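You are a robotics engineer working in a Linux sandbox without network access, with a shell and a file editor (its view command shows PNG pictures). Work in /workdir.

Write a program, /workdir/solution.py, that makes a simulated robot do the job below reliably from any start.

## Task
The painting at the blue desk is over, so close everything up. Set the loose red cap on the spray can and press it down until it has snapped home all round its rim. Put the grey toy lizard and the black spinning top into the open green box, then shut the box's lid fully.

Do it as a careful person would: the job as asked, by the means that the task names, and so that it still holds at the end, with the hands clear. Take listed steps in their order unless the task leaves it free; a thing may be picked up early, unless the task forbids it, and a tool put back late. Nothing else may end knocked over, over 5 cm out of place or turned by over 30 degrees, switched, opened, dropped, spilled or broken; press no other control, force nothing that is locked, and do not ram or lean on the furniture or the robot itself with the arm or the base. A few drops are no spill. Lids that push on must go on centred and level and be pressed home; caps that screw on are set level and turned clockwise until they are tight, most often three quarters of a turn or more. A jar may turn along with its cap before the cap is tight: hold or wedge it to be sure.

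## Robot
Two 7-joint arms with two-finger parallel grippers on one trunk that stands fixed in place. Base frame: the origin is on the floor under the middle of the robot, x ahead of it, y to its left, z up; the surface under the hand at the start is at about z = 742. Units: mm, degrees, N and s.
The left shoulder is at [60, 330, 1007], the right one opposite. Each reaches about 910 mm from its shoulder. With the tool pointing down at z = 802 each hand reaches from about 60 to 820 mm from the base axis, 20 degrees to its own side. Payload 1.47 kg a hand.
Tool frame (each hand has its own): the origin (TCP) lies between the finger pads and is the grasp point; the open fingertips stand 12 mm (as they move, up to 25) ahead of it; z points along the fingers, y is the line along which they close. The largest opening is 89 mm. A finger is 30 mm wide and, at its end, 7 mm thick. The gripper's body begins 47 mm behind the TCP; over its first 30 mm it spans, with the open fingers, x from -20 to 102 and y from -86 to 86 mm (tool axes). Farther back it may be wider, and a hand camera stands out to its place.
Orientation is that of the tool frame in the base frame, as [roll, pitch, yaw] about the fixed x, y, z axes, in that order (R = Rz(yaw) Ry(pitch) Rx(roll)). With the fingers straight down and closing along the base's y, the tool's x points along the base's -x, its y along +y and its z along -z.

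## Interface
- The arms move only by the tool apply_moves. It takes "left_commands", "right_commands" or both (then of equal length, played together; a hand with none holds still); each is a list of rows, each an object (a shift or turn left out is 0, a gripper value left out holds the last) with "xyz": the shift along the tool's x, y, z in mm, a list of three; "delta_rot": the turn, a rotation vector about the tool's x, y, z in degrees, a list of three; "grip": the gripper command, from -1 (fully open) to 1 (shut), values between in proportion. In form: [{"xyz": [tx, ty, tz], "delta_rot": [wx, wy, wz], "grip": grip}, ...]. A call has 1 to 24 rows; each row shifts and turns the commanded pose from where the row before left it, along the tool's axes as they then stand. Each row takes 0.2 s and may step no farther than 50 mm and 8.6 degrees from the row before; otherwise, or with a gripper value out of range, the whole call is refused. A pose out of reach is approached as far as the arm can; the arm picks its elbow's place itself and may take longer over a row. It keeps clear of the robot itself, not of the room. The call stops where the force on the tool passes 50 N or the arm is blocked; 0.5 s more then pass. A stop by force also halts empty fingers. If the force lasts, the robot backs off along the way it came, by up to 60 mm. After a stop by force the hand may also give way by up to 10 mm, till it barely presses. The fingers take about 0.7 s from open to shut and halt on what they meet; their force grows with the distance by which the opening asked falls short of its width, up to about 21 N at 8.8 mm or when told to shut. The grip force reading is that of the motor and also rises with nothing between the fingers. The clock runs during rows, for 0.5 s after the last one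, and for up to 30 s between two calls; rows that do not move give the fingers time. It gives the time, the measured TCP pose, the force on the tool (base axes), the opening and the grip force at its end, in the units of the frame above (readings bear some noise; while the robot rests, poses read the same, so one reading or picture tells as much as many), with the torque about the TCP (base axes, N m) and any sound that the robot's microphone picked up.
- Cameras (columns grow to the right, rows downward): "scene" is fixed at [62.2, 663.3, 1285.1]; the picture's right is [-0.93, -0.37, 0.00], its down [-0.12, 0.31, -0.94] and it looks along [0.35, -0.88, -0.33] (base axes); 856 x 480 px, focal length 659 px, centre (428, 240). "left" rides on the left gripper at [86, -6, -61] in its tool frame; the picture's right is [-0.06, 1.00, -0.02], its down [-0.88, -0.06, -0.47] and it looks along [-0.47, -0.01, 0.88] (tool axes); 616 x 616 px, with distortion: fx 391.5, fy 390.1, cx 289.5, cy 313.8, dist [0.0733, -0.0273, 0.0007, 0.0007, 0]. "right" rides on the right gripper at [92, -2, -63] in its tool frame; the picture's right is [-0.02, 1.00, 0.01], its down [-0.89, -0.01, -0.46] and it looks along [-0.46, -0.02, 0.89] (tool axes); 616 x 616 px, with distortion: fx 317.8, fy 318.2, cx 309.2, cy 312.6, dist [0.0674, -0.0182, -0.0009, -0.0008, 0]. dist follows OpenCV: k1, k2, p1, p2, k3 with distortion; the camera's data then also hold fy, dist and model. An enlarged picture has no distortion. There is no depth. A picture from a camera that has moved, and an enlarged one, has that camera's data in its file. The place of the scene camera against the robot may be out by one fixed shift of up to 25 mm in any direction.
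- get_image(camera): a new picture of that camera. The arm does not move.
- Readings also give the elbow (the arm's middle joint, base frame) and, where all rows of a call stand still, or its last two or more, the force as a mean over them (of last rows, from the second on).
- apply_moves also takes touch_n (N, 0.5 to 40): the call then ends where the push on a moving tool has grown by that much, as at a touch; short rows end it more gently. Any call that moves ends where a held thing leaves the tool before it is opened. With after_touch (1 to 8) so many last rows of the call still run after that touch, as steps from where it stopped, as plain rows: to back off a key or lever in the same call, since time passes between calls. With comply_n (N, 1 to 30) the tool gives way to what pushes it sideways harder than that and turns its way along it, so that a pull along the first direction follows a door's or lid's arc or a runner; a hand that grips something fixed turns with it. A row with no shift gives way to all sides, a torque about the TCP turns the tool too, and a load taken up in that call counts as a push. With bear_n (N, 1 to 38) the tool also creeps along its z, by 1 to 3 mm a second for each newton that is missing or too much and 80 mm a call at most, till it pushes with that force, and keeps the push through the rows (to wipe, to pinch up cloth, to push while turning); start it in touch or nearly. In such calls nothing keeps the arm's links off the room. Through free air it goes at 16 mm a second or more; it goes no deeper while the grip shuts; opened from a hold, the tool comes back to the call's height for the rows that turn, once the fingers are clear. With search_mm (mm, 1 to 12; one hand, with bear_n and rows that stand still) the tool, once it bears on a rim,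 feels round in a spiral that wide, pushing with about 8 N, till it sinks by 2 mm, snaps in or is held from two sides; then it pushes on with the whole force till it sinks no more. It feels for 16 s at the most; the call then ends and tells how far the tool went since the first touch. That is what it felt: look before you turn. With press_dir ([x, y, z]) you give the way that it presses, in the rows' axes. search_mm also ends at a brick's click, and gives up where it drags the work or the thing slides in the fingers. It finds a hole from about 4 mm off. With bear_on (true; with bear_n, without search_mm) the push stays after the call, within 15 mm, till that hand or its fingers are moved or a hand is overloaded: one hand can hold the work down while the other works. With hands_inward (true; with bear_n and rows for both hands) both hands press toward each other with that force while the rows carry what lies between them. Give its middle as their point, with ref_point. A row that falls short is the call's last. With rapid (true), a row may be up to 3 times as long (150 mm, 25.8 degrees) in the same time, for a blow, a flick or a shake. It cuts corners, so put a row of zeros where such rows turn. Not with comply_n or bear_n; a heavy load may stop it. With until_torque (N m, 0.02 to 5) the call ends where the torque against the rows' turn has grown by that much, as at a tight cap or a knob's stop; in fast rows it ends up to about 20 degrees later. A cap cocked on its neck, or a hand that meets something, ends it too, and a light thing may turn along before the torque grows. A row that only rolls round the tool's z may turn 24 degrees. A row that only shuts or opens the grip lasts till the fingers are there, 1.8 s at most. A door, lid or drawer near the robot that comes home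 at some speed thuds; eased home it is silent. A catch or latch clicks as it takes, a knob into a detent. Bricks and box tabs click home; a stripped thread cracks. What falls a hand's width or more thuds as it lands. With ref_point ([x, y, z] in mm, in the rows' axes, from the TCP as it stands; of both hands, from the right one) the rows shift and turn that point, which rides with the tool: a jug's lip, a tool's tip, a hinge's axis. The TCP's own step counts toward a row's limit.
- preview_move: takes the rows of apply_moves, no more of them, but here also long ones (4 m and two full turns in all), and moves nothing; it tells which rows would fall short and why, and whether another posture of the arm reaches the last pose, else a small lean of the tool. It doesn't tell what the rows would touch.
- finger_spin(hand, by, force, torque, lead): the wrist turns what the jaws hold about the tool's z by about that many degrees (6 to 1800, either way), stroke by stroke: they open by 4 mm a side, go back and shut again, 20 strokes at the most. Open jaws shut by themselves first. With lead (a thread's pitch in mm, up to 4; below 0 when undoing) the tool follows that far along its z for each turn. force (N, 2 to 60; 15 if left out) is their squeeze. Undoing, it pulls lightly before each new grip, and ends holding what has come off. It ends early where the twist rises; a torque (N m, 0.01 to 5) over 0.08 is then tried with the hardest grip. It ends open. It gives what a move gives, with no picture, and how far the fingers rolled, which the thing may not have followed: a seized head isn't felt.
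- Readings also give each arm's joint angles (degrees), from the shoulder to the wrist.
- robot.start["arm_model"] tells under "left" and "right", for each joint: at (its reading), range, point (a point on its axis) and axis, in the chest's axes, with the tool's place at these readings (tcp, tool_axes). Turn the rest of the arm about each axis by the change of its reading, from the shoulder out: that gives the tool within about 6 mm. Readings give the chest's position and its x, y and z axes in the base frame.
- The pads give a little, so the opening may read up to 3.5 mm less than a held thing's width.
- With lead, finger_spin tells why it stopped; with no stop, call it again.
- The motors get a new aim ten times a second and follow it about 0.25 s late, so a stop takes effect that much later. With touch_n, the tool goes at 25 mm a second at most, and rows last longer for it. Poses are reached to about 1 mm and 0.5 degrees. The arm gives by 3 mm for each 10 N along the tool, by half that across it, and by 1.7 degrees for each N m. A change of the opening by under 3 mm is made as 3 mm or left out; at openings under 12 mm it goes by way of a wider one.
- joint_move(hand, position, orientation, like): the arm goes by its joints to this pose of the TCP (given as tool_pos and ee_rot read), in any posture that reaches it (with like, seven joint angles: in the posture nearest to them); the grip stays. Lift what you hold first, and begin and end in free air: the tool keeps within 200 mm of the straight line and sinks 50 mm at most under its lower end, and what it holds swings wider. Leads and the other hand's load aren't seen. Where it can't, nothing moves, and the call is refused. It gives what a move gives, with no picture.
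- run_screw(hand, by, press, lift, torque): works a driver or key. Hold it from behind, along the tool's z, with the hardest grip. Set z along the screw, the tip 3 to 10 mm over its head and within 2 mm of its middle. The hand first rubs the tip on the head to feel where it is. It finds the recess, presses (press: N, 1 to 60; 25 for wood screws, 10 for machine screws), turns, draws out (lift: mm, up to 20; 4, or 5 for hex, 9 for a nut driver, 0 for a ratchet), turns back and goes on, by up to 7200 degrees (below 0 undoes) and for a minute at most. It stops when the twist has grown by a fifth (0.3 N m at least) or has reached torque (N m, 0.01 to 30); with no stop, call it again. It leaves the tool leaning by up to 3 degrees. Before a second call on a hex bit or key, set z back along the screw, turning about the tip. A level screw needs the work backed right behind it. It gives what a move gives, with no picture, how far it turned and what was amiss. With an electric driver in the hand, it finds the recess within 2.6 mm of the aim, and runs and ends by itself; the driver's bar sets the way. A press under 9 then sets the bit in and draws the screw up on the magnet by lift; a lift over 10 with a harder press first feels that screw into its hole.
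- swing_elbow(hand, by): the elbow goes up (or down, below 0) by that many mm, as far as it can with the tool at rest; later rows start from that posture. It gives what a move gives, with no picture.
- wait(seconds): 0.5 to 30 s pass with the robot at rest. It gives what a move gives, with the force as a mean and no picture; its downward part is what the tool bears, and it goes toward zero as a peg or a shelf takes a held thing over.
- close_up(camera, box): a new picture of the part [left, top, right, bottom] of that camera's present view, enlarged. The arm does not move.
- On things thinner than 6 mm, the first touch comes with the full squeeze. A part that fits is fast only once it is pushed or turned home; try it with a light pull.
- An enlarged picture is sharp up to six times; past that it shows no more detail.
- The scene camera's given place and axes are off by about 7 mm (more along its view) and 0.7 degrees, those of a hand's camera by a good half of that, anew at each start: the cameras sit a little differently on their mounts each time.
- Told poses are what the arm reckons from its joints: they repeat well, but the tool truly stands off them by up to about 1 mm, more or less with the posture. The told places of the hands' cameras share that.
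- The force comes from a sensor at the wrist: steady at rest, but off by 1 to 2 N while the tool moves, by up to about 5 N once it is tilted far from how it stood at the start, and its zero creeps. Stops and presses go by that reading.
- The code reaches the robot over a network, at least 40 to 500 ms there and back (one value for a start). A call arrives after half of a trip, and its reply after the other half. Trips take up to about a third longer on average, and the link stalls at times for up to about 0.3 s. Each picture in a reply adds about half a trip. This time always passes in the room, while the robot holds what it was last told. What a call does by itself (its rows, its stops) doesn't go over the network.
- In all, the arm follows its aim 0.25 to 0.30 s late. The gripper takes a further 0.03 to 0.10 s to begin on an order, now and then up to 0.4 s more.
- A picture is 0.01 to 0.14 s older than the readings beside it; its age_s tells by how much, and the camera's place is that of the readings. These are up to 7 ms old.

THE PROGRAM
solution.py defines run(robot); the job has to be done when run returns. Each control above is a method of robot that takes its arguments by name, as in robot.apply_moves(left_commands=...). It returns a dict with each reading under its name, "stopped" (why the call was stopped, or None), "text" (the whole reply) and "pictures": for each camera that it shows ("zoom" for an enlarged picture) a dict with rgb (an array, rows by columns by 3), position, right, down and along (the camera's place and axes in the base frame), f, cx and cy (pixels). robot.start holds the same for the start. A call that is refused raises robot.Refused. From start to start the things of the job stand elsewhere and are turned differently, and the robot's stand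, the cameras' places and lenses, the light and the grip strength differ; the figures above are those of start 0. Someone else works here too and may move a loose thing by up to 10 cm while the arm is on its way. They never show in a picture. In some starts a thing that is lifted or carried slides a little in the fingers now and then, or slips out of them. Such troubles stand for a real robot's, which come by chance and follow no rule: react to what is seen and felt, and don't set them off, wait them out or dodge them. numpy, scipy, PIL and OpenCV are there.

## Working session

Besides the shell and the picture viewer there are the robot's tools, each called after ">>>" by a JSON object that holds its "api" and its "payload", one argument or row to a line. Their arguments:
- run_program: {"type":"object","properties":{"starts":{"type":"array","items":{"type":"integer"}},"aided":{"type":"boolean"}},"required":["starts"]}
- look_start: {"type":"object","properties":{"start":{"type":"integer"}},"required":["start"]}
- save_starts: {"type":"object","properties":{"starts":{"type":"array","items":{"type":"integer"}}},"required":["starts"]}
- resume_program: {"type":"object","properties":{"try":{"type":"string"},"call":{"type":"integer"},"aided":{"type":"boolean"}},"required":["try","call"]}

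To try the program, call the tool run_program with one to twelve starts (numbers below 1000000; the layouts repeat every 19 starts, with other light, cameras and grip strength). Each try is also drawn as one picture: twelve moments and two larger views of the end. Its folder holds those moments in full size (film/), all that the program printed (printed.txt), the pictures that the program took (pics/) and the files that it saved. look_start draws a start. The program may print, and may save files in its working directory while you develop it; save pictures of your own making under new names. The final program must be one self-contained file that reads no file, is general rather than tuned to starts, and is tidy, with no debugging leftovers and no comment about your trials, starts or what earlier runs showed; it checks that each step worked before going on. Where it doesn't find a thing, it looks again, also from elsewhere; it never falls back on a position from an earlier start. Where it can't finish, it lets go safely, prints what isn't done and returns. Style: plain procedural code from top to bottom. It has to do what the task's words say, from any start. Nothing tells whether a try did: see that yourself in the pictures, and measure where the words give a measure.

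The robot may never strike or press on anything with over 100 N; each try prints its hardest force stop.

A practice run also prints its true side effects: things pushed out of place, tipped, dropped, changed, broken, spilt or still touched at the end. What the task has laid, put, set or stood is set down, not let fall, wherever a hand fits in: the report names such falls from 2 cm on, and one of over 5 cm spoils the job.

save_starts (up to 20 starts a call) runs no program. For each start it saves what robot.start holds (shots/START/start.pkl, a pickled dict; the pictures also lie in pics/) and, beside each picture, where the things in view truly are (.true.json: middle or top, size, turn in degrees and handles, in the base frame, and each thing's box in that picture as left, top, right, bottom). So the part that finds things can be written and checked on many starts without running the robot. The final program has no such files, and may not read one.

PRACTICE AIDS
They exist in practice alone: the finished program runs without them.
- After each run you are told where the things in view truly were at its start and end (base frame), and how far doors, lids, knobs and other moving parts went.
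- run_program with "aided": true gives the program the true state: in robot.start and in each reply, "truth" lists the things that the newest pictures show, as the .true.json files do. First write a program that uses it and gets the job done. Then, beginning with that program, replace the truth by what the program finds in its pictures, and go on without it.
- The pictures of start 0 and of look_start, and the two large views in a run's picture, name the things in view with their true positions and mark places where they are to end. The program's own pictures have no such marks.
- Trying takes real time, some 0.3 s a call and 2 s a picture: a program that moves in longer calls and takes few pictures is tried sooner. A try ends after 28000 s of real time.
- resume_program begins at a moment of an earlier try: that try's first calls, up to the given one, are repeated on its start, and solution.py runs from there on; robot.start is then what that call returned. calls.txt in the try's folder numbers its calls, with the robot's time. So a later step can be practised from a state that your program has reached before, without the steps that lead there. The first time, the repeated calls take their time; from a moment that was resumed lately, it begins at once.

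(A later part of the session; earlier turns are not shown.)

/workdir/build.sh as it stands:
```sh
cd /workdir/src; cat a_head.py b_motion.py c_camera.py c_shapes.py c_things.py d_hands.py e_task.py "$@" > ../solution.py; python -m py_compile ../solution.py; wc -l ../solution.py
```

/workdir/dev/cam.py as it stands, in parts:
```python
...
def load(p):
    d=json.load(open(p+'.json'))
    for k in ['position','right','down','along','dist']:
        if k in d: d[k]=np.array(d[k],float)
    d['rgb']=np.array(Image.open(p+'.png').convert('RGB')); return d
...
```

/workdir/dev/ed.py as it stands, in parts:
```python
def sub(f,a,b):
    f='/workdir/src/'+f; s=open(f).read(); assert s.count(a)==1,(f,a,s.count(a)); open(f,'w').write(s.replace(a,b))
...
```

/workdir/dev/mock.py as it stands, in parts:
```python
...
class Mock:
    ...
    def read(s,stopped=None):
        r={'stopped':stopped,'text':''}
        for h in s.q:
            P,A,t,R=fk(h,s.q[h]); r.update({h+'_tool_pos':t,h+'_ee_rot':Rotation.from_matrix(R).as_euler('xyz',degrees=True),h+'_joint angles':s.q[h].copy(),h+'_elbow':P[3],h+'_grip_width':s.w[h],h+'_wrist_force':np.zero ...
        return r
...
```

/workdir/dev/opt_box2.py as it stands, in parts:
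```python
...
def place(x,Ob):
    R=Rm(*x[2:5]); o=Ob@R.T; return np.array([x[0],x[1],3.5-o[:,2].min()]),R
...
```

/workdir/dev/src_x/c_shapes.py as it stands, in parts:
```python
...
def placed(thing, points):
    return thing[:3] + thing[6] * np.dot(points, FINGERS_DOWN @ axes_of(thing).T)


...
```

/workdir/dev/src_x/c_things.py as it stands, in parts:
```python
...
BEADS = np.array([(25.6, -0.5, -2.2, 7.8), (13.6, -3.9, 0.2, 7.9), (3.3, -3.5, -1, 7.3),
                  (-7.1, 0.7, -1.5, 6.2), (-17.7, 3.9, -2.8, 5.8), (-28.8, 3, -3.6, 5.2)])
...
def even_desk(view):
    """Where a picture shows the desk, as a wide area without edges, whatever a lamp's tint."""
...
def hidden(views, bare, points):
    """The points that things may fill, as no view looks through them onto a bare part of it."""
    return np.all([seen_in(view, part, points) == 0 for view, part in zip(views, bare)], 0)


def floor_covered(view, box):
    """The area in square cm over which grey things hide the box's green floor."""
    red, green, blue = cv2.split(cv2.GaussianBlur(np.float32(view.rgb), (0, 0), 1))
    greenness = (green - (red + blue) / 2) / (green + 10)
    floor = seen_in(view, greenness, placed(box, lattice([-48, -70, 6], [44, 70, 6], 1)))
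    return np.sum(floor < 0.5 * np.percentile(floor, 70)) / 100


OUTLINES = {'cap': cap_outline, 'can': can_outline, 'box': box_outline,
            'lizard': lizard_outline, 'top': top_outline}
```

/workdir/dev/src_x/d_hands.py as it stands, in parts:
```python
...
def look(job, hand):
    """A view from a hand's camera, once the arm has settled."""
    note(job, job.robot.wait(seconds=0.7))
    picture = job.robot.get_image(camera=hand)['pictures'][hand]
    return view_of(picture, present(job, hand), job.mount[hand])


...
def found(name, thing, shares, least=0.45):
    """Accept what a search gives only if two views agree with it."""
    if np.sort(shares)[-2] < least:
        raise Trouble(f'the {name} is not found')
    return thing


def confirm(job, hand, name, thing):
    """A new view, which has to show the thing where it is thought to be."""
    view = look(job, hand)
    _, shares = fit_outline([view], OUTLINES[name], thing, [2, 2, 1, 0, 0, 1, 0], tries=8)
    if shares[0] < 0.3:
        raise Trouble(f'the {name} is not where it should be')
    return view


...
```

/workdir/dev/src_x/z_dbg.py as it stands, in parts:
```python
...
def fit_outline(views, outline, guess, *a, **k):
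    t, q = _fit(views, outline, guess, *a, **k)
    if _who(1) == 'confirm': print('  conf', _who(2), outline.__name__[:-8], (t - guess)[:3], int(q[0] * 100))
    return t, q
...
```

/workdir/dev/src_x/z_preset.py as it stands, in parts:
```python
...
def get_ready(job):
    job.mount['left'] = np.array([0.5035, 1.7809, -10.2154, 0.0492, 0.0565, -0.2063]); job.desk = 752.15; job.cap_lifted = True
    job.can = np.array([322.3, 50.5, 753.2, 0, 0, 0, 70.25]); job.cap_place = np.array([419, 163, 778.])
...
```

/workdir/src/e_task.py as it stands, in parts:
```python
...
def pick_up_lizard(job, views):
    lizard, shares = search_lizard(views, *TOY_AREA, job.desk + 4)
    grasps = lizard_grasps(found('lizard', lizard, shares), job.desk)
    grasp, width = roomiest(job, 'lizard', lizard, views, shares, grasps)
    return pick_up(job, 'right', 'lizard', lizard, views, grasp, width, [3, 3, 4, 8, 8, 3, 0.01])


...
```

```bash
cd /workdir/dev && for r in 025 026 027 028 029 030 031 033 034 045; do python sm.py $r 2>/dev/null; done | grep -o "Fliz[0-9]*" | sort | uniq -c | tr '\n' ' '; echo; python sm.py 025_start33 | cut -c1-250; cat ../src/c_camera.py ../src/c_shapes.py
```

```text
      1 Fliz52       1 Fliz56       1 Fliz57       1 Fliz58       1 Fliz78       1 Fliz79       1 Fliz80       2 Fliz81       5 Fliz82       6 Fliz83       5 Fliz84      14 Fliz85       5 Fliz86      11 Fliz87      10 Fliz88       6 Fliz89       2 Fliz90       1 Fliz91 
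025_start33 Fcap100 Fcan86 G(514,197 y20 l20 w61) cap100 cap100 cap94 L(-10,0/-20,0) can46! held(0.7 -0.4 -1.1 0.2 0 94) f10.8 p-1.8snap cap100 h8.9 cap100! Fbox87 Fbox84 box75 c0 Fliz82 G(780,-301 y114 l1 w40) liz67! liz73 f7.9 liz52 <<the fingers h
   Fbox80 box75 c0 Fliz83 G(772,-281 y114 l0 w15) liz70! liz70 f4.8 liz4 <<the lizard is not where it should be>>
   Fbox89 box74 c0 Fliz52 G(776,-375 y114 l0 w40) liz70 f5.3 liz66 f42.8 <<the fingers do not get round the lizard>>
   Fbox86 box74 c0 Fliz58(t179) G(744,-224 y66 l0 w40) liz22 <<the lizard is not where it should be>>
   Fbox71 box75 c0 Fliz57(t179) G(754,-206 y62 l0 w40) liz23! <<the lizard is not where it should be>>
   <<Not done>>

# ---------------------------------------------------------------- the hand cameras

def view_of(picture, pose, mount):
    """A picture, taken with the hand at pose, with its camera's data and its edges."""
    lens = np.array([[picture['f'], 0, picture['cx']],
                     [0, picture.get('fy', picture['f']), picture['cy']], [0, 0, 1]], float)
    rgb = np.ascontiguousarray(picture['rgb'], np.uint8)
    view = SimpleNamespace(
        rgb=rgb, edges=edges_of(rgb), pose=pose, lens=lens,
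        dist=np.array(picture.get('dist', np.zeros(5)), float),
        told_place=np.array(picture['position'], float),
        told_axes=np.column_stack([picture[name] for name in ('right', 'down', 'along')]))
    return remount(view, mount)


def remount(view, mount):
    """Correct a camera's told data by a shift in its own axes and a turn about the TCP."""
    turn = cv2.Rodrigues(view.told_axes @ np.radians(mount[3:]))[0]
    tcp = view.pose[:3]
    view.place = tcp + turn @ (view.told_place + view.told_axes @ mount[:3] - tcp)
    view.axes = turn @ view.told_axes
    return view


def project(view, points):
    """The pixels (column, row) at which points are seen."""
    local = (points - view.place) @ view.axes
    depth = np.maximum(local[..., 2], 1.0)
    x, y = local[..., 0] / depth, local[..., 1] / depth
    k1, k2, p1, p2, k3 = view.dist
    rr = np.minimum(x * x + y * y, 2.5)
    bulge = 1 + rr * (k1 + rr * (k2 + rr * k3)) + np.clip(2 * (p1 * y + p2 * x), -0.1, 0.1)
    return np.stack([view.lens[0, 0] * (x * bulge + p2 * rr) + view.lens[0, 2],
                     view.lens[1, 1] * (y * bulge + p1 * rr) + view.lens[1, 2]], -1)


def fit(misses, guess, spread, coarse, tries=1):
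    """The values that bring most misses under a pixel, beginning with those under coarse.
    spread tells how far each value is likely to lie from the guess."""
    ways = np.diag(spread)[np.nonzero(spread)]
    shifts = np.random.default_rng(0).normal(0, 0.6, (tries, len(ways)))
    shifts[0] = 0
    for shift, scale in product(shifts, np.r_[np.geomspace(coarse, 1, 9), 1, 1, 1]):
        values = guess + shift @ ways
        now = misses(values) / scale
        slopes = np.array([misses(values + way / 1e4) / scale - now for way in ways]) * 1e4
        slopes[:, np.any(np.abs(slopes) > 300 / scale, axis=0)] = 0  # lost their edge
        pull = slopes * 4 / (1 + now ** 2) ** 2
        shift -= np.linalg.solve(pull @ slopes.T + np.eye(len(ways)), pull @ now + shift)
    return max(guess + shifts @ ways, key=lambda values: np.exp(-misses(values) ** 2).sum())


def edges_of(rgb):
    """A search tree of the picture's edge points, by place and direction."""
    shade = cv2.GaussianBlur(np.sqrt(np.float32(rgb) + 25), (0, 0), 1.1)
    slope = cv2.Sobel(shade, -1, 1, 0) + 1j * cv2.Sobel(shade, -1, 0, 1)
    slope = np.sqrt((slope ** 2).sum(2))
    steep, across = np.abs(slope), np.exp(1j * np.angle(slope))
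    grid, step = np.indices(steep.shape), np.array([across.imag, across.real])
    before, after, far_before, far_after = (
        ndimage.map_coordinates(steep, grid + s * step, order=1, cval=99) for s in (-1, 1, -3, 3))
    crest = (steep > before) & (steep > after)
    crest &= steep - np.minimum(far_before, far_after) > 2.5 * np.percentile(steep, 25)
    chains = ndimage.label(crest, np.ones((3, 3)))[0]
    crest &= np.bincount(chains.ravel())[chains] > 10
    rows, columns = grid + step * (after - before) / (4 * steep - 2 * (after + before) + 1e-9)
    return cKDTree(edge_keys(columns + 1j * rows, across)[crest])


def edge_keys(pixel, across):
    return np.stack([pixel.real, pixel.imag, 5 * (across ** 2).real, 5 * (across ** 2).imag], -1)


def gaps(view, dashes):
    """Pixels from each dash (a pair of points) to the nearest edge that runs like it."""
    ends = project(view, dashes) @ [1, 1j]
    middle, across = ends.mean(-1), 1j * np.exp(1j * np.angle(ends[..., 1] - ends[..., 0]))
    far, which = view.edges.query(edge_keys(middle, across), distance_upper_bound=6)
    nearest = view.edges.data[which % view.edges.n, :2] @ [1, 1j]
    return np.where(far < 6, ((nearest - middle) / across).real, 99)


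def dashed(start, end, count):
    line = np.linspace(start, end, count + 1)
    return np.stack([line[:-1], line[1:]], 1)


def likeness(view, dashes, blur):
    """The share of an outline's dashes that lie on edges, give or take blur pixels."""
    return np.exp(-(gaps(view, dashes) / blur) ** 2).mean(-1)


def lattice(low, high, step):
    """Points that fill the block between two corners."""
    lines = [np.arange(a, b + 1e-6, apart) for a, b, apart in np.broadcast(low, high, step)]
    return np.stack(np.meshgrid(*lines, indexing='ij'), -1).reshape(-1, len(low))


def find_mount(views):
    """Where a camera truly sits, from where it sees the pads of its wide open fingers."""
    y = FULL_OPENING / 2
    pad = np.r_[dashed((-15, y, 8), (-15, y, -22), 6), dashed((14.3, y, 8), (14.3, y, -22), 6),
                dashed((-11, y, 12), (11, y, 12), 6), dashed((-11, y, -25.2), (11, y, -25.2), 4),
                dashed((15, y + 7.2, 10), (15, y + 7.2, 3), 3)]
    pads = [(v, v.pose[:3] + np.r_[pad, pad * [1, -1, 1]] @ axes_of(v.pose).T) for v in views]

    def misses(mount):
        return np.concatenate([gaps(remount(view, mount), dashes) for view, dashes in pads])

    shifts = lattice([-14, -14, -18], [14, 14, 18], 1) * [1, 1, 1.5]
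    score = sum(likeness(view, dashes - (shifts @ view.told_axes.T)[:, None, None], 3)
                for view, dashes in pads[::2])
    mounts = [fit(misses, np.r_[shift, 0, 0, 0], [3, 3, 3, 0.2, 0.2, 0.2], 3)
              for shift in shifts[np.argsort(-score)[:8]]]
    mount = max(mounts, key=lambda m: np.mean(np.abs(misses(m)) < 1))
    if np.mean(np.abs(misses(mount)) < 1) < 0.3:
        raise Trouble('a hand camera does not show its fingers')
    return mount


# ---------------------------------------------------------------- fitting shapes to pictures
# A thing is [x, y, z, lean_x, lean_y, yaw, scale]: how a model of it stands in the room.

def upright(place, yaw=0.0, scale=1.0):
    return np.r_[place, 0, 0, yaw, scale]


def placed(thing, points):
    return thing[:3] + thing[6] * np.dot(points, FINGERS_DOWN @ axes_of(thing).T)


def relative(thing, points):
    return (points - thing[:3]) @ axes_of(thing) @ FINGERS_DOWN / thing[6]


def ring(radius, height, angles=range(0, 360, 20)):
    return radius * np.array([[heading(a - 1), heading(a + 1)] for a in angles]) + height * UP


def fit_outline(views, outline, guess, spread, mount=None, tries=4):
    """Fit a thing to the views' edges; give it and the share of it that each view shows.
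    outline(eye) gives the model's dashes as seen from there. Given the camera's mount,
    the turn of that is put right along with the thing."""
    dashes = [outline(relative(guess, view.place)) for view in views]

    def misses(values):
        if mount is not None:
            mount[3:] = values[7:]
            for view in views:
                remount(view, mount)
        return [gaps(view, placed(values[:7], shown)) for view, shown in zip(views, dashes)]

    if mount is not None:
        guess, spread = np.r_[guess, mount[3:]], np.r_[spread, 0.3, 0.3, 0.2]
    values = fit(lambda v: np.concatenate(misses(v)), guess, spread, 4, tries)
    return values[:7], np.array([np.mean(np.abs(miss) < 1.5) for miss in misses(values)])


def seek_outline(views, outline, guesses, shifts, spread, mount=None):
    """Try each guess at each shift, fit the likeliest, and give the best fit."""
    score = np.array([sum(likeness(view, shifts[:, None, None] + placed(
        guess, outline(relative(guess, view.place))[::2]), 3) for view in views)
        for guess in guesses])
    fits = []
    for _ in range(5):
        guess, shift = np.unravel_index(score.argmax(), score.shape)
        fits.append(fit_outline(views, outline, shifted(guesses[guess], shifts[shift]), spread,
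                                tries=1))
        score[guess, np.linalg.norm(shifts - shifts[shift], axis=1) < 7] = 0
    best, _ = max(fits, key=lambda found: found[1].sum())
    return fit_outline(views, outline, best, spread, mount, 8)


def seen_in(view, image, points):
    """What an image of the view holds at these points; zero beyond its borders."""
    pixels = np.moveaxis(project(view, points)[..., ::-1], -1, 0)
    return ndimage.map_coordinates(np.float32(image), pixels, order=0)


def coloured(view, channel):
    """Where red or green clearly outweighs the other two colours."""
    rgb = cv2.GaussianBlur(np.float32(view.rgb), (0, 0), 1)
    return 0.83 * rgb[..., channel] - 12 > np.delete(rgb, channel, 2).max(2)


def most_coloured(views, channel, places, body):
    """The one of these places round which the points of body show the colour most."""
    score = sum(seen_in(view, coloured(view, channel), places[:, None] + body).mean(1)
                for view in views)
    near = np.linalg.norm(places - places[score.argmax()], axis=1) < 40
    return places[near & (score >= 0.95 * score.max())].mean(0)
```

```bash
cd /workdir/dev && python - <<'E'
from ed import *
sub('d_hands.py','''    """A new view, which has to show the thing where it is thought to be."""
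    view = look(job, hand)
    _, shares = fit_outline([view], OUTLINES[name], thing, [2, 2, 1, 0, 0, 1, 0], tries=8)
    if shares[0] < 0.3:''','''    """A new view, which has to agree with where the thing is thought to be."""
    view = look(job, hand)
    _, shares = fit_outline([view], OUTLINES[name], thing, [2, 2, 1, 0, 0, 1, 0], tries=8)
    if shares[0] < 0.3 and not (name == 'lizard' and lizard_is_screened(view, thing)):''')
sub('c_things.py','''def floor_covered(''','''def lizard_is_screened(view, lizard):
    """Whether something, such as a tray's wall, stands between the camera and its place."""
    return hidden([view], [even_desk(view)], placed(lizard, BEADS[:, :3])).mean() > 0.7


def floor_covered(''')
sub('e_task.py',"found('lizard', lizard, shares)","found('lizard', lizard, shares, 0.62)")
E
cd .. && bash build.sh z_dbg.py
```

```text
1304 ../solution.py
```

>>> {"api": "run_program", "payload": {
  "starts": [73,75],
  "aided": true
}}

```text
start 73: the program ran to its end; ended at 553 s after 329 calls; force stops 0; side effects: none; picture: runs/046_start73/film.png
truly, at the start (base frame, mm): spray can middle [310.0, 155.0, 845.0], turned -83.0 degrees; toy lizard middle [730.0, -378.0, 758.0], turned -83.0 degrees; green parts box inside top [427.0, -107.0, 756.0], turned -87.0 degrees; spinning top middle [738.0, -240.0, 779.0], turned 23.0 degrees; green parts box lid middle [477.0, -105.0, 925.0], turned to 112.0 degrees (shut 0.0, open 112.0); spool feeder lid middle [688.0, 74.0, 945.0], turned to -0.0 degrees (shut 0.0, open 72.0); lid middle [424.0, 156.0, 779.0], turned -121.0 degrees; green parts box middle [425.0, -107.0, 811.0], turned -87.0 degrees; gantry lead middle [514.0, 303.0, 832.0]; filament spool middle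 [696.0, 120.0, 875.0], turned 3.0 degrees; filament spool middle [701.0, 32.0, 875.0], turned 3.0 degrees; filament spool middle [691.0, 207.0, 875.0], turned -178.0 degrees; filament spool middle [706.0, -56.0, 875.0], turned 3.0 degrees
truly, at the end (base frame, mm): spray can middle [313.0, 154.0, 845.0], turned -84.0 degrees; green parts box inside top [427.0, -107.0, 756.0], turned -87.0 degrees; spinning top middle [430.0, -137.0, 779.0], turned -23.0 degrees; green parts box lid middle [427.0, -107.0, 855.0], turned to -0.0 degrees (shut 0.0, open 112.0); lid middle [313.0, 154.0, 932.0], turned -125.0 degrees; green parts box middle [425.0, -107.0, 811.0], turned -87.0 degrees; spool feeder dry button middle [555.0, -130.0, 787.0], slid to -0.0 (shut 0.0, open 3.0); open printer preheat button middle [383.0, 321.0, 778.0], slid to -0.0 (shut 0.0, open 3.0); gantry lead middle [514.0, 303.0, 832.0]; open printer stop button middle [381.0, 349.0, 778.0], slid to -0.0 (shut 0.0, open 3.0); open printer start button middle [379.0, 377.0, 778.0], slid to -0.0 (shut 0.0, open 3.0); open printer next file button middle [378.0, 405.0, 778.0], slid to -0.0 (shut 0.0, open 3.0); filament spool middle [706.0, -56.0, 875.0], turned 3.0 degrees; spool feeder lid middle [688.0, 74.0, 945.0], turned to -0.0 degrees (shut 0.0, open 72.0); open printer power switch middle [373.0, 476.0, 789.0], turned to 50.0 degrees (shut 0.0, open 50.0); filament spool middle [701.0, 32.0, 875.0], turned 3.0 degrees
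truly, parts that move: green parts box lid turns from 0 (shut) to 112 (open) degrees: 112 at the start, -0 to 112 on the way, -0 at the end; spool feeder lid turns from 0 (shut) to 72 (open) degrees: -0 at the start, -0 to -0 on the way, -0 at the end; open printer preheat button slides from 0 (shut) to 3 (open) mm: -0 at the start, -0 to -0 on the way, -0 at the end; open printer stop button slides from 0 (shut) to 3 (open) mm: -0 at the start, -0 to -0 on the way, -0 at the end; open printer start button slides from 0 (shut) to 3 (open) mm: -0 at the start, -0 to -0 on the way, -0 at the end; open printer power switch turns from 0 (shut) to 50 (open) degrees: 50 at the start, 50 to 50 on the way, 50 at the end; open printer next file button slides from 0 (shut) to 3 (open) mm: -0 at the start, -0 to -0 on the way, -0 at the end; open printer gantry slides from -112 (shut) to 100 (open) mm: -0 at the start, -0 to -0 on the way, -0 at the end

start 75: the program ran to its end; ended at 616 s after 340 calls; force stops 0; side effects: none; picture: runs/046_start75/film.png
truly, at the start (base frame, mm): spray can middle [315.0, 164.0, 839.0], turned 138.0 degrees; toy lizard middle [656.0, -469.0, 759.0], turned -86.0 degrees; green parts box inside top [378.0, -165.0, 758.0], turned -96.0 degrees; spinning top middle [658.0, -324.0, 780.0], turned -41.0 degrees; green parts box lid middle [428.0, -170.0, 934.0], turned to 109.2 degrees (shut 0.0, open 112.0); spool feeder lid middle [654.0, -12.0, 946.0], turned to -0.0 degrees (shut 0.0, open 72.0); lid middle [406.0, 86.0, 778.0], turned -67.0 degrees; gantry lead middle [502.0, 235.0, 834.0]; filament spool middle [667.0, 32.0, 877.0], turned -3.0 degrees; filament spool middle [671.0, 120.0, 877.0],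 turned 176.0 degrees; filament spool middle [663.0, -56.0, 877.0], turned -3.0 degrees; green parts box middle [376.0, -165.0, 815.0], turned -96.0 degrees; open printer preheat button middle [376.0, 264.0, 780.0], slid to -0.0 (shut 0.0, open 3.0); spool feeder dry button middle [501.0, -202.0, 789.0], slid to -0.0 (shut 0.0, open 3.0); filament spool middle [659.0, -144.0, 877.0], turned -3.0 degrees; open printer stop button middle [377.0, 292.0, 780.0], slid to -0.0 (shut 0.0, open 3.0)
truly, at the end (base frame, mm): spray can middle [316.0, 162.0, 839.0], turned 138.0 degrees; green parts box lid middle [379.0, -165.0, 861.0], turned to -0.0 degrees (shut 0.0, open 112.0); lid middle [316.0, 162.0, 918.0], turned -67.0 degrees; green parts box middle [376.0, -165.0, 815.0], turned -96.0 degrees; spool feeder dry button middle [501.0, -202.0, 789.0], slid to -0.0 (shut 0.0, open 3.0); open printer stop button middle [377.0, 292.0, 780.0], slid to -0.0 (shut 0.0, open 3.0); open printer start button middle [378.0, 320.0, 780.0], slid to -0.0 (shut 0.0, open 3.0); open printer preheat button middle [376.0, 264.0, 780.0], slid to -0.0 (shut 0.0, open 3.0); gantry lead middle [502.0, 235.0, 834.0]; open printer next file button middle [379.0, 348.0, 780.0], slid to -0.0 (shut 0.0, open 3.0); open printer power switch middle [382.0, 420.0, 790.0], turned to 50.0 degrees (shut 0.0, open 50.0); filament spool middle [659.0, -144.0, 877.0], turned -3.0 degrees; spool feeder lid middle [654.0, -12.0, 946.0], turned to -0.0 degrees (shut 0.0, open 72.0); open printer gantry middle [617.0, 468.0, 1002.0], slid to -0.0 (shut -112.0, open 100.0); filament spool middle [663.0, -56.0, 877.0], turned -3.0 degrees; spool feeder middle [652.0, -20.0, 818.0], turned -93.0 degrees
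truly, parts that move: green parts box lid turns from 0 (shut) to 112 (open) degrees: 109.2 at the start, -0 to 109.2 on the way, -0 at the end; spool feeder lid turns from 0 (shut) to 72 (open) degrees: -0 at the start, -0 to -0 on the way, -0 at the end; open printer preheat button slides from 0 (shut) to 3 (open) mm: -0 at the start, -0 to -0 on the way, -0 at the end; spool feeder dry button slides from 0 (shut) to 3 (open) mm: -0 at the start, -0 to -0 on the way, -0 at the end; open printer stop button slides from 0 (shut) to 3 (open) mm: -0 at the start, -0 to -0 on the way, -0 at the end; open printer start button slides from 0 (shut) to 3 (open) mm: -0 at the start, -0 to -0 on the way, -0 at the end; open printer next file button slides from 0 (shut) to 3 (open) mm: -0 at the start, -0 to -0 on the way, -0 at the end; open printer power switch turns from 0 (shut) to 50 (open) degrees: 50 at the start, 50 to 50 on the way, 50 at the end
```

```bash
cd /workdir/dev && python sm.py 046; for r in 046_start73 046_start75; do echo $r; grep -o "| \(grey\|black\|relief picture\|black tray\|nozzle tray\): [^|]*" ../runs/$r/log.txt | awk '{k=$2$3; if ($2!="grey:") print}' | head -12 | tr '\n' ' '; echo; grep -o "| grey: [^|]*" ../runs/$r/log.txt | tr '\n' ' '; echo; done
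```

```text
046_start73 Fcap100 Fcan83 G(422,156 y44 l0 w68) cap100 cap100 cap98 L G(310,155 y44 l0 w68) can41 held(0.5 1.2 -1.1 -0 0.2 98) f9.5 p-4.6snap cap97 h8.8 cap97! Fbox90 Fbox84 box74 c0 Fliz88 G(726,-364 y98 l0 w22) liz82 liz71 f5.2 liz57 box76 f6.5 box71 c9 Fbox88 box72 c9 Ftop72 G(737,-238 y75 l10 w50) top82 top77! top70! box67 f6.2 box71 c31 Fbox87 f22.2 p-4.9click box74 <<Done: th>>
046_start75 Fcap100 Fcan93 G(404,86 y12 l10 w62) cap100 cap100 cap94 L G(313,163 y11 l10 w62) can51 held(0.4 0.3 -0.9 0.1 -0 96) f10.2 p-1.3snap cap90 h9.2 cap86 Fbox83 Fbox87 box80 c0 Fliz88 G(652,-444 y94 l0 w22) liz90 liz87 f5.7 liz63 box75 <<SLIP>>
   Fbox87 box81 c8 Fbox84 box80 c8 Ftop77 G(658,-323 y75 l10 w50) top82! top83 top71! box71 f10.0 box81 c29 Fbox88 f18.2 p-4.9click box81 <<Done: th>>
046_start73
| black: 653 -365 758 t0 y-27  | black tray: 641 -490 778 t0 y-87 | nozzle tray: 730 -267 767 t0 y-100 | relief picture: 796 -431 798 t0 y-105 
| grey: 730 -378 758 t0 y-83  | grey: 730 -378 758 t0 y-82 | grey: 439 -301 792 t10 y-140 | grey: 417 -280 832 t12 y-146 | grey: 395 -259 873 t13 y-150 | grey: 393 -102 871 t19 y-150 | grey: 393 -103 871 t19 y-150 | grey: 423 -95 788 t20 y-150 | grey: 425 -94 772 t18 y-150 | grey: 423 -94 762 t0 y-150 | grey: 424 -94 762 t0 y-150  
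046_start75
| black: 575 -446 759 t0 y-33  | black tray: 494 -556 778 t0 y-131 | nozzle tray: 655 -352 768 t0 y-96 | relief picture: 713 -569 800 t0 y-126 
| grey: 656 -469 759 t0 y-86  | grey: 654 -470 759 t0 y-86 | grey: 383 -366 791 t10 y-140 | grey: 351 -341 831 t13 y-149 | grey: 350 -341 831 t13 y-150 | grey: 320 -316 872 t17 y-159 | grey: 341 -160 870 t23 y-158 | grey: 341 -161 870 t23 y-159 | grey: 376 -140 763 t0 y-101 | grey: 376 -139 763 t0 y-101  
```

```bash
cd /workdir && cat src/z_preset.py; grep -n "##" runs/045_start73/log.txt | sed -n 25,36p | cut -c1-120; grep "^21[4-8] " runs/045_start73/log.txt | cut -c1-150;  grep "^21[1-5] " runs/045_start75/log.txt | cut -c1-150; sed -n 212,217p runs/045_start73/calls.txt
```

```text
ONLY_CAP = True
def get_ready(job):
    job.mount['left'] = np.array([0.5035, 1.7809, -10.2154, 0.0492, 0.0565, -0.2063]); job.desk = 752.15; job.cap_lifted = True
    job.can = np.array([322.3, 50.5, 753.2, 0, 0, 0, 70.25]); job.cap_place = np.array([419, 163, 778.])
_ctc = cap_the_can
def cap_the_can(job):
    job.attempt += 2; _ctc(job)
ATTEMPTS = 4
173:##   found box [ 426.5 -106.5  752.7    0.     0.     3.     1. ] [75 83 87 88 89 78]
181:##   found box [ 427.1 -105.9  750.9    0.     0.     2.9    1. ] [89 90 78]
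185:##   conf look_at_box box [-0.3 -0.2 -0.6] 75
186:##   covered 0.0
203:##   found lizard [ 728.  -376.   756.9   -0.     0.    98.     1. ] [ 0 64  9 -2 81 85 90 87 81]
204:##   grasp [ 726.3 -364.1  782.3    0.     0.    98. ] 22
210:##   conf pick_up lizard [ 1.9 -0.1 -0. ] 82
213:##   conf pick_up lizard [ 0.1 -1.1  1.9] 69
217:##   conf pick_up lizard [ 2.1  0.9 -0.2] 4
218:## stow: the lizard is not where it should be
228:##   found box [ 426.7 -105.8  751.3    0.     0.     2.9    1. ] [90 81 65]
232:##   conf look_at_box box [ 0.4 -0.4 -0.9] 72
214 get_image right  
215 apply_moves right t350.2 [727.8, -363.5, 981.9] [179.8, -0.1, -82.1] w32.3 F[-0.8, 0.1, 0.1] q[-158, -60, 110, 44, 55, 98, 61] e[323, -280, 1137] 
216 apply_moves right t354.0 [347.4, -170.5, 1053.3] [-179.5, 0.1, -118.9] w32.3 F[-0.1, 0.5, 0.2] q[-59, -67, 47, 125, 45, 105, 98] e[-39, -89, 1151]
217 apply_moves right t355.3 [347.5, -170.6, 1053.8] [-179.7, 0.1, -119.1] w88.9 F[-0.7, 0.3, 0.0] q[-59, -68, 47, 125, 46, 106, 98] e[-36, -87, 1149]
211 wait right   | grey: 625 -537 759 t0 y-88
212 get_image right  
213 apply_moves right t372.3 [652.2, -445.3, 925.0] [180.0, 0.1, -85.9] w31.9 F[-0.2, 0.0, -0.4] q[-143, -55, 103, 82, 53, 83, 46] e[289, -223, 1164] 
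214 apply_moves right t376.0 [348.9, -169.0, 1055.8] [-179.9, -0.1, -119.1] w31.9 F[-0.1, -0.8, -0.4] q[-65, -72, 47, 123, 49, 111, 95] e[-17, -69, 11
215 apply_moves right t377.7 [349.3, -169.2, 1055.9] [179.9, -0.1, -119.1] w88.9 F[-0.5, -0.4, -0.2] q[-65, -72, 47, 123, 49, 111, 94] e[-16, -69, 112
212 345.3 s apply_moves
213 346.7 s wait
214 346.9 s get_image
215 350.2 s apply_moves
216 354.0 s apply_moves
217 355.3 s apply_moves
```

```bash
cd /workdir && cat > dev/mkpreset.py <<'E'
import sys,pickle,numpy as np
out='PRE = {}\n'
for a in sys.argv[1:]:
    r,c=a.split(':'); M=pickle.load(open(f'/workdir/runs/{r}/meta.pkl','rb')); m=[m for m in M if m['call']<=int(c)][-1]
    out+=f"PRE[{tuple(float(x) for x in m['pose'][:2].round(1))}] = dict(mount={m['mount'].round(4).tolist()}, desk={float(m['desk']):.2f}, can={m['can'].round(2).tolist()}, box={m['box'].round(3).tolist()})\n"
out+='''def get_ready(job):
    p = PRE[min(PRE, key=lambda k: np.linalg.norm(np.subtract(k, job.read['right_tool_pos'][:2])))]
    job.mount['right'] = np.array(p['mount']); job.desk = p['desk']; job.can = np.array(p['can']); job.box = np.array(p['box']); job.heard = 'snap'
def cap_the_can(job): pass
def change_hands(job): pass
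def shut_lid(job): pass
_stow = stow
def stow(job, pick_up_toy, side):
    if side > 0: job.attempt += 1; _stow(job, pick_up_toy, side)
ATTEMPTS = 5
'''
open('/workdir/src/z_preset.py','w').write(out)
E
python dev/mkpreset.py 045_start73:215 045_start75:213 && bash build.sh z_dbg.py z_preset.py
```

```text
1317 ../solution.py
```

>>> {"api": "resume_program", "payload": {
  "try": "045_start73",
  "call": 215,
  "aided": true
}}

```text
start 73: the program ran to its end; ended at 570 s after 122 calls; force stops 0; side effects: none; picture: runs/047_start73/film.png
truly, at the start (base frame, mm): spray can middle [310.0, 155.0, 845.0], turned -83.0 degrees; toy lizard middle [730.0, -378.0, 758.0], turned -83.0 degrees; green parts box inside top [427.0, -107.0, 756.0], turned -87.0 degrees; spinning top middle [738.0, -240.0, 779.0], turned 23.0 degrees; green parts box lid middle [477.0, -105.0, 925.0], turned to 112.0 degrees (shut 0.0, open 112.0); spool feeder lid middle [688.0, 74.0, 945.0], turned to -0.0 degrees (shut 0.0, open 72.0); lid middle [424.0, 156.0, 779.0], turned -121.0 degrees; green parts box middle [425.0, -107.0, 811.0], turned -87.0 degrees; gantry lead middle [514.0, 303.0, 832.0]; filament spool middle [696.0, 120.0, 875.0], turned 3.0 degrees; filament spool middle [701.0, 32.0, 875.0], turned 3.0 degrees; filament spool middle [691.0, 207.0, 875.0], turned -178.0 degrees; filament spool middle [706.0, -56.0, 875.0], turned 3.0 degrees
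truly, at the end (base frame, mm): spray can middle [311.0, 155.0, 845.0], turned -84.0 degrees; toy lizard middle [428.0, -89.0, 762.0], turned -150.0 degrees; green parts box inside top [427.0, -107.0, 756.0], turned -87.0 degrees; spinning top middle [738.0, -240.0, 779.0], turned 23.0 degrees; green parts box lid middle [477.0, -105.0, 925.0], turned to 112.0 degrees (shut 0.0, open 112.0); lid middle [311.0, 155.0, 932.0], turned -123.0 degrees; green parts box middle [425.0, -107.0, 811.0], turned -87.0 degrees; open printer preheat button middle [383.0, 321.0, 778.0], slid to -0.0 (shut 0.0, open 3.0); gantry lead middle [514.0, 303.0, 832.0]; open printer stop button middle [381.0, 349.0, 778.0], slid to -0.0 (shut 0.0, open 3.0); open printer start button middle [379.0, 377.0, 778.0], slid to -0.0 (shut 0.0, open 3.0); open printer next file button middle [378.0, 405.0, 778.0], slid to -0.0 (shut 0.0, open 3.0); filament spool middle [706.0, -56.0, 875.0], turned 3.0 degrees; spool feeder lid middle [688.0, 74.0, 945.0], turned to -0.0 degrees (shut 0.0, open 72.0); open printer power switch middle [373.0, 476.0, 789.0], turned to 50.0 degrees (shut 0.0, open 50.0); filament spool middle [701.0, 32.0, 875.0], turned 3.0 degrees
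truly, parts that move: green parts box lid turns from 0 (shut) to 112 (open) degrees: 112 at the start, 112 to 112 on the way, 112 at the end; spool feeder lid turns from 0 (shut) to 72 (open) degrees: -0 at the start, -0 to -0 on the way, -0 at the end; open printer preheat button slides from 0 (shut) to 3 (open) mm: -0 at the start, -0 to -0 on the way, -0 at the end; open printer stop button slides from 0 (shut) to 3 (open) mm: -0 at the start, -0 to -0 on the way, -0 at the end; open printer start button slides from 0 (shut) to 3 (open) mm: -0 at the start, -0 to -0 on the way, -0 at the end; open printer next file button slides from 0 (shut) to 3 (open) mm: -0 at the start, -0 to -0 on the way, -0 at the end; open printer gantry slides from -112 (shut) to 100 (open) mm: -0 at the start, -0 to -0 on the way, -0 at the end; open printer power switch turns from 0 (shut) to 50 (open) degrees: 50 at the start, 50 to 50 on the way, 50 at the end
```

>>> {"api": "resume_program", "payload": {
  "try": "045_start75",
  "call": 213,
  "aided": true
}}

```text
start 75: the program ran to its end; ended at 627 s after 137 calls; force stops 0; side effects: critter was dropped, not set down; toy lizard was let fall 11 cm into its place; picture: runs/048_start75/film.png
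truly, at the start (base frame, mm): spray can middle [315.0, 164.0, 839.0], turned 138.0 degrees; toy lizard middle [656.0, -469.0, 759.0], turned -86.0 degrees; green parts box inside top [378.0, -165.0, 758.0], turned -96.0 degrees; spinning top middle [658.0, -324.0, 780.0], turned -41.0 degrees; green parts box lid middle [428.0, -170.0, 934.0], turned to 109.2 degrees (shut 0.0, open 112.0); spool feeder lid middle [654.0, -12.0, 946.0], turned to -0.0 degrees (shut 0.0, open 72.0); lid middle [406.0, 86.0, 778.0], turned -67.0 degrees; gantry lead middle [502.0, 235.0, 834.0]; filament spool middle [667.0, 32.0, 877.0], turned -3.0 degrees; filament spool middle [671.0, 120.0, 877.0], turned 176.0 degrees; filament spool middle [663.0, -56.0, 877.0], turned -3.0 degrees; green parts box middle [376.0, -165.0, 815.0], turned -96.0 degrees; open printer preheat button middle [376.0, 264.0, 780.0], slid to -0.0 (shut 0.0, open 3.0); spool feeder dry button middle [501.0, -202.0, 789.0], slid to -0.0 (shut 0.0, open 3.0); filament spool middle [659.0, -144.0, 877.0], turned -3.0 degrees; open printer stop button middle [377.0, 292.0, 780.0], slid to -0.0 (shut 0.0, open 3.0)
truly, at the end (base frame, mm): spray can middle [315.0, 162.0, 839.0], turned 139.0 degrees; toy lizard middle [363.0, -169.0, 763.0], turned 107.0 degrees; green parts box inside top [378.0, -165.0, 758.0], turned -96.0 degrees; spinning top middle [658.0, -324.0, 780.0], turned -41.0 degrees; green parts box lid middle [428.0, -170.0, 934.0], turned to 109.2 degrees (shut 0.0, open 112.0); lid middle [315.0, 162.0, 918.0], turned -67.0 degrees; green parts box middle [376.0, -165.0, 815.0], turned -96.0 degrees; open printer stop button middle [377.0, 292.0, 780.0], slid to -0.0 (shut 0.0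, open 3.0); open printer start button middle [378.0, 320.0, 780.0], slid to -0.0 (shut 0.0, open 3.0); open printer preheat button middle [376.0, 264.0, 780.0], slid to -0.0 (shut 0.0, open 3.0); open printer next file button middle [379.0, 348.0, 780.0], slid to -0.0 (shut 0.0, open 3.0); gantry lead middle [502.0, 235.0, 834.0]; filament spool middle [659.0, -144.0, 877.0], turned -3.0 degrees; spool feeder lid middle [654.0, -12.0, 946.0], turned to -0.0 degrees (shut 0.0, open 72.0); open printer gantry middle [617.0, 468.0, 1002.0], slid to -0.0 (shut -112.0, open 100.0); filament spool middle [663.0, -56.0, 877.0], turned -3.0 degrees
truly, parts that move: green parts box lid turns from 0 (shut) to 112 (open) degrees: 109.2 at the start, 109.2 to 109.2 on the way, 109.2 at the end; spool feeder lid turns from 0 (shut) to 72 (open) degrees: -0 at the start, -0 to -0 on the way, -0 at the end; open printer preheat button slides from 0 (shut) to 3 (open) mm: -0 at the start, -0 to -0 on the way, -0 at the end; spool feeder dry button slides from 0 (shut) to 3 (open) mm: -0 at the start, -0 to -0 on the way, -0 at the end; open printer stop button slides from 0 (shut) to 3 (open) mm: -0 at the start, -0 to -0 on the way, -0 at the end; open printer start button slides from 0 (shut) to 3 (open) mm: -0 at the start, -0 to -0 on the way, -0 at the end; open printer next file button slides from 0 (shut) to 3 (open) mm: -0 at the start, -0 to -0 on the way, -0 at the end; open printer gantry slides from -112 (shut) to 100 (open) mm: -0 at the start, -0 to -0 on the way, -0 at the end
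```

```bash
cd /workdir/dev && python sm.py 047; python sm.py 048; grep -n "" ../runs/048_start75/log.txt | grep -v "get_image" | sed -n '/so wide/,$p' | tail -52 | cut -c1-330 | grep -v "wait right *$" | head -40
```

```text
047_start73 Fbox79 box72 c0 Fliz84 G(719,-439 y8 l0 w69) liz69 liz32 liz1 <<SLIP>>
   Fbox87 box73 c0 Fliz87 G(568,-284 y150 l0 w22) liz70 liz65 f5.1 liz53 box78 f3.8 box70 c9 <<Done: th>>
048_start75 Fbox88 box81 c0 Fliz91 G(617,-536 y2 l0 w69) liz82 liz66 liz4 <<so wide a grip does not fit into the box: the toy has to be taken anew>>
   Fbox83 box82 c0 Fliz90 G(402,-351 y130 l0 w22) liz72 liz60 f5.0 liz51 box77 f112.1 <<SLIP>>
   Fbox93 box81 c9 <<Done: th>>
66:71 apply_moves right t504.6 [368.7, -164.1, 1034.0] [173.2, -13.5, -158.2] w88.9 F[-0.2, 0.2, -0.3] q[-63, -46, 61, 115, 37, 105, 147] e[16, -136, 1227]  right joints allow a turn about the tool's z of: [60.0, -350.0]
68:##   conf look_at_box box [-0.1  0.5 -0.3] 82
69:##   covered 0.0
70:74 apply_moves right t508.5 [338.4, -262.2, 1038.8] [179.7, 0.3, -158.3] w88.9 F[-0.2, 0.3, -0.4] q[-53, -59, 41, 135, 35, 95, 132] e[-49, -122, 1189]  right joints allow a turn about the tool's z of: [90.0, -360.0]
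71:75 apply_moves right t510.6 [366.5, -335.0, 1004.0] [-176.8, -20.2, -144.8] w88.9 F[0.3, 0.4, -0.3] q[-65, -44, 56, 129, 17, 89, 121] e[23, -145, 1237]  right joints allow a turn about the tool's z of: [110.0, -330.0]
72:76 apply_moves right t511.7 [366.3, -334.9, 1004.1] [-176.7, -20.2, -144.9] w88.9 F[-0.5, 0.1, -0.4] q[-65, -44, 56, 129, 17, 88, 121] e[22, -144, 1236]  right joints allow a turn about the tool's z of: [110.0, -330.0]
74:79 swing_elbow right t515.2 [366.6, -335.8, 1004.2] [-176.6, -20.2, -144.9] w88.9 F[-0.4, 0.1, -0.6] q[-72, -53, 59, 128, 23, 92, 114] e[38, -108, 1204]  
75:80 apply_moves right t517.3 [427.4, -345.0, 996.9] [-177.7, -14.8, -174.5] w88.9 F[-0.7, -0.1, -0.3] q[-92, -48, 69, 117, 33, 95, 137] e[118, -124, 1214]  right joints allow a turn about the tool's z of: [80.0, -340.0]
77:83 apply_moves right t521.7 [509.4, -339.1, 999.9] [178.7, 7.7, 175.9] w88.9 F[-0.6, 0.3, -0.6] q[-92, -50, 67, 120, 51, 80, 144] e[116, -118, 1208]  right joints allow a turn about the tool's z of: [40.0, -350.0]
79:86 apply_moves right t526.1 [639.4, -350.9, 994.2] [-177.4, -14.9, -169.5] w88.9 F[-0.2, -0.5, -0.9] q[-147, -55, 106, 56, 42, 107, 146] e[297, -235, 1160]  right joints allow a turn about the tool's z of: [30.0, -340.0]
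81:89 apply_moves right t531.4 [670.4, -334.9, 1009.7] [-176.5, -21.6, -104.6] w88.9 F[0.0, 0.3, -0.4] q[-133, -51, 107, 67, 27, 87, 88] e[261, -189, 1176]  right joints allow a turn about the tool's z of: [100.0, -280.0]
83:92 apply_moves right t535.7 [669.7, -360.0, 986.1] [-177.3, -17.8, -64.4] w88.9 F[-0.4, 0.1, -0.4] q[-125, -38, 110, 92, 25, 61, 47] e[213, -198, 1226]  right joints allow a turn about the tool's z of: [140.0, -240.0]
85:95 swing_elbow right t539.4 [669.8, -359.7, 986.4] [-177.2, -17.9, -64.6] w88.9 F[-0.2, 0.1, -0.6] q[-121, -52, 96, 90, 43, 69, 38] e[226, -156, 1182]  
86:##   found lizard [ 402.  -351.   758.7   -0.     0.   130.     1. ] [88 91 90 86 87 25  0  0 62]
87:##   grasp [ 402.  -351.   784.2    0.     0.   130. ] 22
88:96 apply_moves right t547.5 [669.8, -359.8, 986.2] [-177.3, -17.9, -64.6] w32.3 F[-0.3, -0.1, -0.4] q[-121, -51, 96, 90, 42, 69, 38] e[226, -156, 1182]  right joints allow a turn about the tool's z of: [150.0, -240.0]
89:97 apply_moves right t550.9 [367.4, -352.1, 991.8] [-179.6, -0.2, -49.7] w32.3 F[0.0, -0.1, -0.7] q[-67, -53, 46, 140, 36, 84, 9] e[10, -117, 1209]  right joints allow a turn about the tool's z of: [210.0, -300.0]
90:98 swing_elbow right t552.2 [367.3, -351.8, 991.6] [-179.6, -0.1, -49.7] w32.3 F[-0.2, 0.0, -0.2] q[-75, -61, 49, 139, 41, 90, 3] e[38, -87, 1177]  
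91:99 apply_moves right t555.3 [401.4, -351.7, 991.8] [-180.0, 0.2, -50.2] w32.3 F[-0.5, 0.0, -0.4] q[-79, -56, 54, 133, 42, 87, 6] e[61, -100, 1195]  right joints allow a turn about the tool's z of: [200.0, -210.0]
92:100 apply_moves right t560.3 [401.8, -351.2, 888.6] [179.7, -0.2, -49.7] w32.3 F[-0.4, 0.1, -0.3] q[-80, -57, 68, 144, 53, 74, 3] e[68, -89, 1181]  right joints allow a turn about the tool's z of: [180.0, -210.0]
94:##   conf pick_up lizard [-1.  -0.7 -0.8] 72
95:103 apply_moves right t567.8 [401.6, -351.4, 828.6] [-179.7, 0.0, -50.2] w32.3 F[0.0, 0.1, -0.6] q[-83, -55, 79, 148, 62, 65, 0] e[86, -91, 1183]  right joints allow a turn about the tool's z of: [180.0, -210.0]
97:##   conf pick_up lizard [ 0.3 -1.7  1.2] 60
98:106 apply_moves right t573.2 [402.1, -351.3, 830.0] [179.9, 0.2, -50.1] w32.3 F[-0.5, 0.0, 0.1] q[-84, -55, 79, 147, 61, 66, 1] e[86, -90, 1183]  right joints allow a turn about the tool's z of: [180.0, -210.0]
99:107 apply_moves right t577.9 [401.9, -351.3, 783.7] [-179.7, 0.0, -49.7] w32.3 F[-0.5, -0.2, -0.2] q[-88, -53, 89, 149, 69, 59, -2] e[108, -91, 1179] stopped in row 18 (right hand): the forc right joints allow a turn about the tool's z of: [180.0, -210.0] | grey: 403 -352 759 t0 y-50
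100:##   feel pick_up 5.0
102:##   conf pick_up lizard [ 0.1 -1.   0.1] 51
103:110 apply_moves right t582.5 [402.3, -351.1, 784.1] [180.0, -0.2, -49.7] w22.0 F[-0.2, -0.6, 1.9] q[-88, -54, 90, 148, 69, 59, -2] e[107, -92, 1179]  right joints allow a turn about the tool's z of: [180.0, -210.0] | grey: 402 -352 759 t0 y-50
104:111 apply_moves right t585.0 [401.4, -351.9, 933.9] [180.0, -0.2, -49.7] w22.0 F[-0.8, 0.1, -0.7] q[-79, -57, 61, 141, 48, 80, 4] e[62, -93, 1187]  right joints allow a turn about the tool's z of: [190.0, -210.0] | grey: 401 -353 906 t0 y-50
105:112 apply_moves right t587.3 [364.9, -332.1, 917.4] [-176.7, 5.0, -104.3] w22.0 F[-0.1, 0.0, -0.2] q[-76, -72, 57, 150, 59, 89, 52] e[39, -57, 1123]  right joints allow a turn about the tool's z of: [130.0, -330.0] | grey: 366 -330 889 t6 y-104
106:113 swing_elbow right t588.7 [364.9, -332.1, 917.5] [-176.7, 4.9, -104.1] w22.0 F[-1.4, -0.6, -0.8] q[-60, -53, 50, 153, 46, 72, 63] e[-11, -121, 1207]  
107:114 apply_moves right t591.0 [328.0, -310.0, 901.7] [176.0, 11.2, -159.0] w22.0 F[-0.3, -0.3, -0.2] q[-57, -70, 49, 163, 58, 81, 112] e[-50, -85, 1137]  right joints allow a turn about the tool's z of: [70.0, -360.0] | grey: 331 -305 874 t12 y-159
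108:115 swing_elbow right t592.3 [328.1, -310.3, 901.8] [176.1, 11.1, -158.9] w22.0 F[-0.4, -0.1, -0.6] q[-62, -76, 51, 162, 61, 87, 109] e[-31, -65, 1109]   | grey: 331 -306 874 t12 y-159
109:116 apply_moves right t595.1 [345.8, -155.7, 901.6] [179.2, 17.0, -158.9] w22.0 F[-0.6, -0.5, -0.4] q[-39, -83, 63, 157, 74, 81, 138] e[-133, -110, 1062]  right joints allow a turn about the tool's z of: [30.0, -360.0] | grey: 352 -151 874 t17 y-159
110:117 swing_elbow right t596.3 [345.4, -156.1, 901.7] [179.2, 17.0, -158.9] w22.0 F[-0.3, -0.3, -0.5] q[-37, -80, 63, 157, 73, 78, 139] e[-136, -118, 1078]  
112:##   conf put_in_box box [ 0.4  0.4 -0.5] 77
113:120 apply_moves right t600.0 [345.3, -156.0, 901.9] [179.1, 17.4, -158.9] w14.3 F[-0.6, -0.3, -0.4] q[-32, -71, 61, 158, 68, 68, 142] e[-142, -146, 1125] stopped in row 1 (right hand): the held  thudright joints allow a turn about the tool's z of: [30.0, -360.0] | grey: 363 -169 763 t0 y107
114:##   feel put_in_box 112.1
115:121 apply_moves right t602.1 [345.5, -155.5, 901.6] [179.4, 17.4, -159.0] w10.3 F[-0.3, -0.4, -0.5] q[-31, -70, 61, 158, 68, 67, 143] e[-144, -150, 1127]  right joints allow a turn about the tool's z of: [30.0, -360.0]
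116:## stow: what was held has slipped from the fingers
```

```bash
cd /workdir/runs && for r in 045_start70 046_start75 047_start73; do echo == $r; grep -B9 "has slipped" $r/log.txt | grep -v "get_image\|wait right *$" | sed 's/right joints allow[^]]*]//; s/q\[[^]]*\] e\[[^]]*\]//' | cut -c1-220; done; grep -l "has slipped\|left the tool" 0[23]*/out.txt | wc -l
```

```text
== 045_start70
##   conf pick_up lizard [-0.5  0.1  1.1] 56
218 apply_moves right t316.3 [652.9, -393.0, 767.5] [179.8, -0.2, -88.1] w21.8 F[-0.9, 0.4, 3.4]    | grey: 652 -417 742 t0 y-88
219 apply_moves right t320.9 [395.8, -312.1, 801.7] [-179.8, 9.7, -139.8] w21.8 F[0.2, 0.2, 0.3]    | grey: 380 -323 770 t15 y-140
220 apply_moves right t322.1 [373.9, -290.9, 843.5] [179.1, 12.7, -146.0] w21.8 F[0.0, 0.5, 0.0]    | grey: 358 -299 811 t18 y-146
221 swing_elbow right t323.1 [374.1, -291.2, 843.0] [179.5, 12.5, -145.9] w21.8 F[-0.2, 0.0, -0.3]    | grey: 359 -300 810 t17 y-146
222 apply_moves right t324.2 [353.1, -271.9, 884.2] [177.8, 15.4, -151.8] w21.8 F[0.0, 0.5, -0.4]    | grey: 338 -277 851 t20 y-152
223 swing_elbow right t325.3 [353.6, -271.7, 883.9] [177.9, 15.3, -151.8] w21.8 F[-0.2, -0.3, 0.3]   
224 apply_moves right t327.4 [351.7, -115.9, 884.1] [-178.5, 21.1, -151.7] w9.6 F[-0.1, 0.1, 0.2]  stopped in row 8 (right hand): the held   | grey: 381 -100 752 t5 y78
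## stow: what was held has slipped from the fingers
== 046_start75
219 swing_elbow right t390.6 [366.7, -333.4, 861.1] [179.7, 12.5, -149.5] w22.0 F[-0.3, -0.2, -0.6]    | grey: 350 -341 831 t13 y-150
220 apply_moves right t392.1 [336.4, -312.2, 903.7] [177.8, 15.2, -158.6] w22.0 F[-0.3, -0.1, -0.2]    | grey: 320 -316 872 t17 y-159
221 swing_elbow right t393.5 [336.7, -312.2, 903.4] [177.8, 15.2, -158.6] w22.0 F[-0.5, -0.1, -0.4]   
222 apply_moves right t396.3 [353.4, -156.3, 903.0] [-178.7, 21.2, -158.5] w22.0 F[-0.9, -0.2, -0.1]    | grey: 341 -160 870 t23 y-158
223 swing_elbow right t397.5 [353.5, -156.7, 902.9] [-178.8, 21.1, -158.6] w22.0 F[-0.4, -0.3, -0.4]    | grey: 341 -161 870 t23 y-159
##   conf put_in_box box [ 0.6  0.5 -1.3] 75
226 apply_moves right t405.9 [383.7, -154.1, 826.9] [-177.7, 22.7, -158.1] w9.7 F[-0.4, -0.1, -0.2]  stopped in row 23 (right hand): the held  | grey: 376 -140 763 t0 y-101
227 apply_moves right t408.2 [353.6, -156.2, 904.0] [-178.7, 21.2, -158.3] w9.7 F[-0.6, -0.1, -0.4]   
## stow: what was held has slipped from the fingers
== 047_start73
45 apply_moves right t426.3 [721.8, -438.5, 818.2] [179.8, 0.0, -171.7] w78.8 F[-0.2, 0.3, 0.6]   
##   conf pick_up lizard [-0.8 -0.2  0.7] 32
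48 apply_moves right t431.2 [721.8, -438.5, 819.9] [179.8, 0.0, -171.8] w78.8 F[-0.2, 0.7, 0.3]   
49 apply_moves right t435.5 [721.5, -439.1, 768.5] [-179.9, 0.0, -172.1] w79.2 F[0.3, -0.1, 2.0]   
##   conf pick_up lizard [-0.6 -1.2 -0.1] 1
52 apply_moves right t441.0 [722.3, -437.7, 772.0] [180.0, 0.0, -172.1] w68.0 F[-0.8, 2.7, 7.4]    | grey: 725 -437 758 t0 y-82
53 apply_moves right t445.8 [546.1, -297.1, 825.2] [-179.8, 9.4, -122.5] w57.2 F[-0.8, 0.4, 0.0]  stopped in row 20 (right hand): the held  | grey: 569 -286 758 t0 y-31
## stow: what was held has slipped from the fingers
35
```

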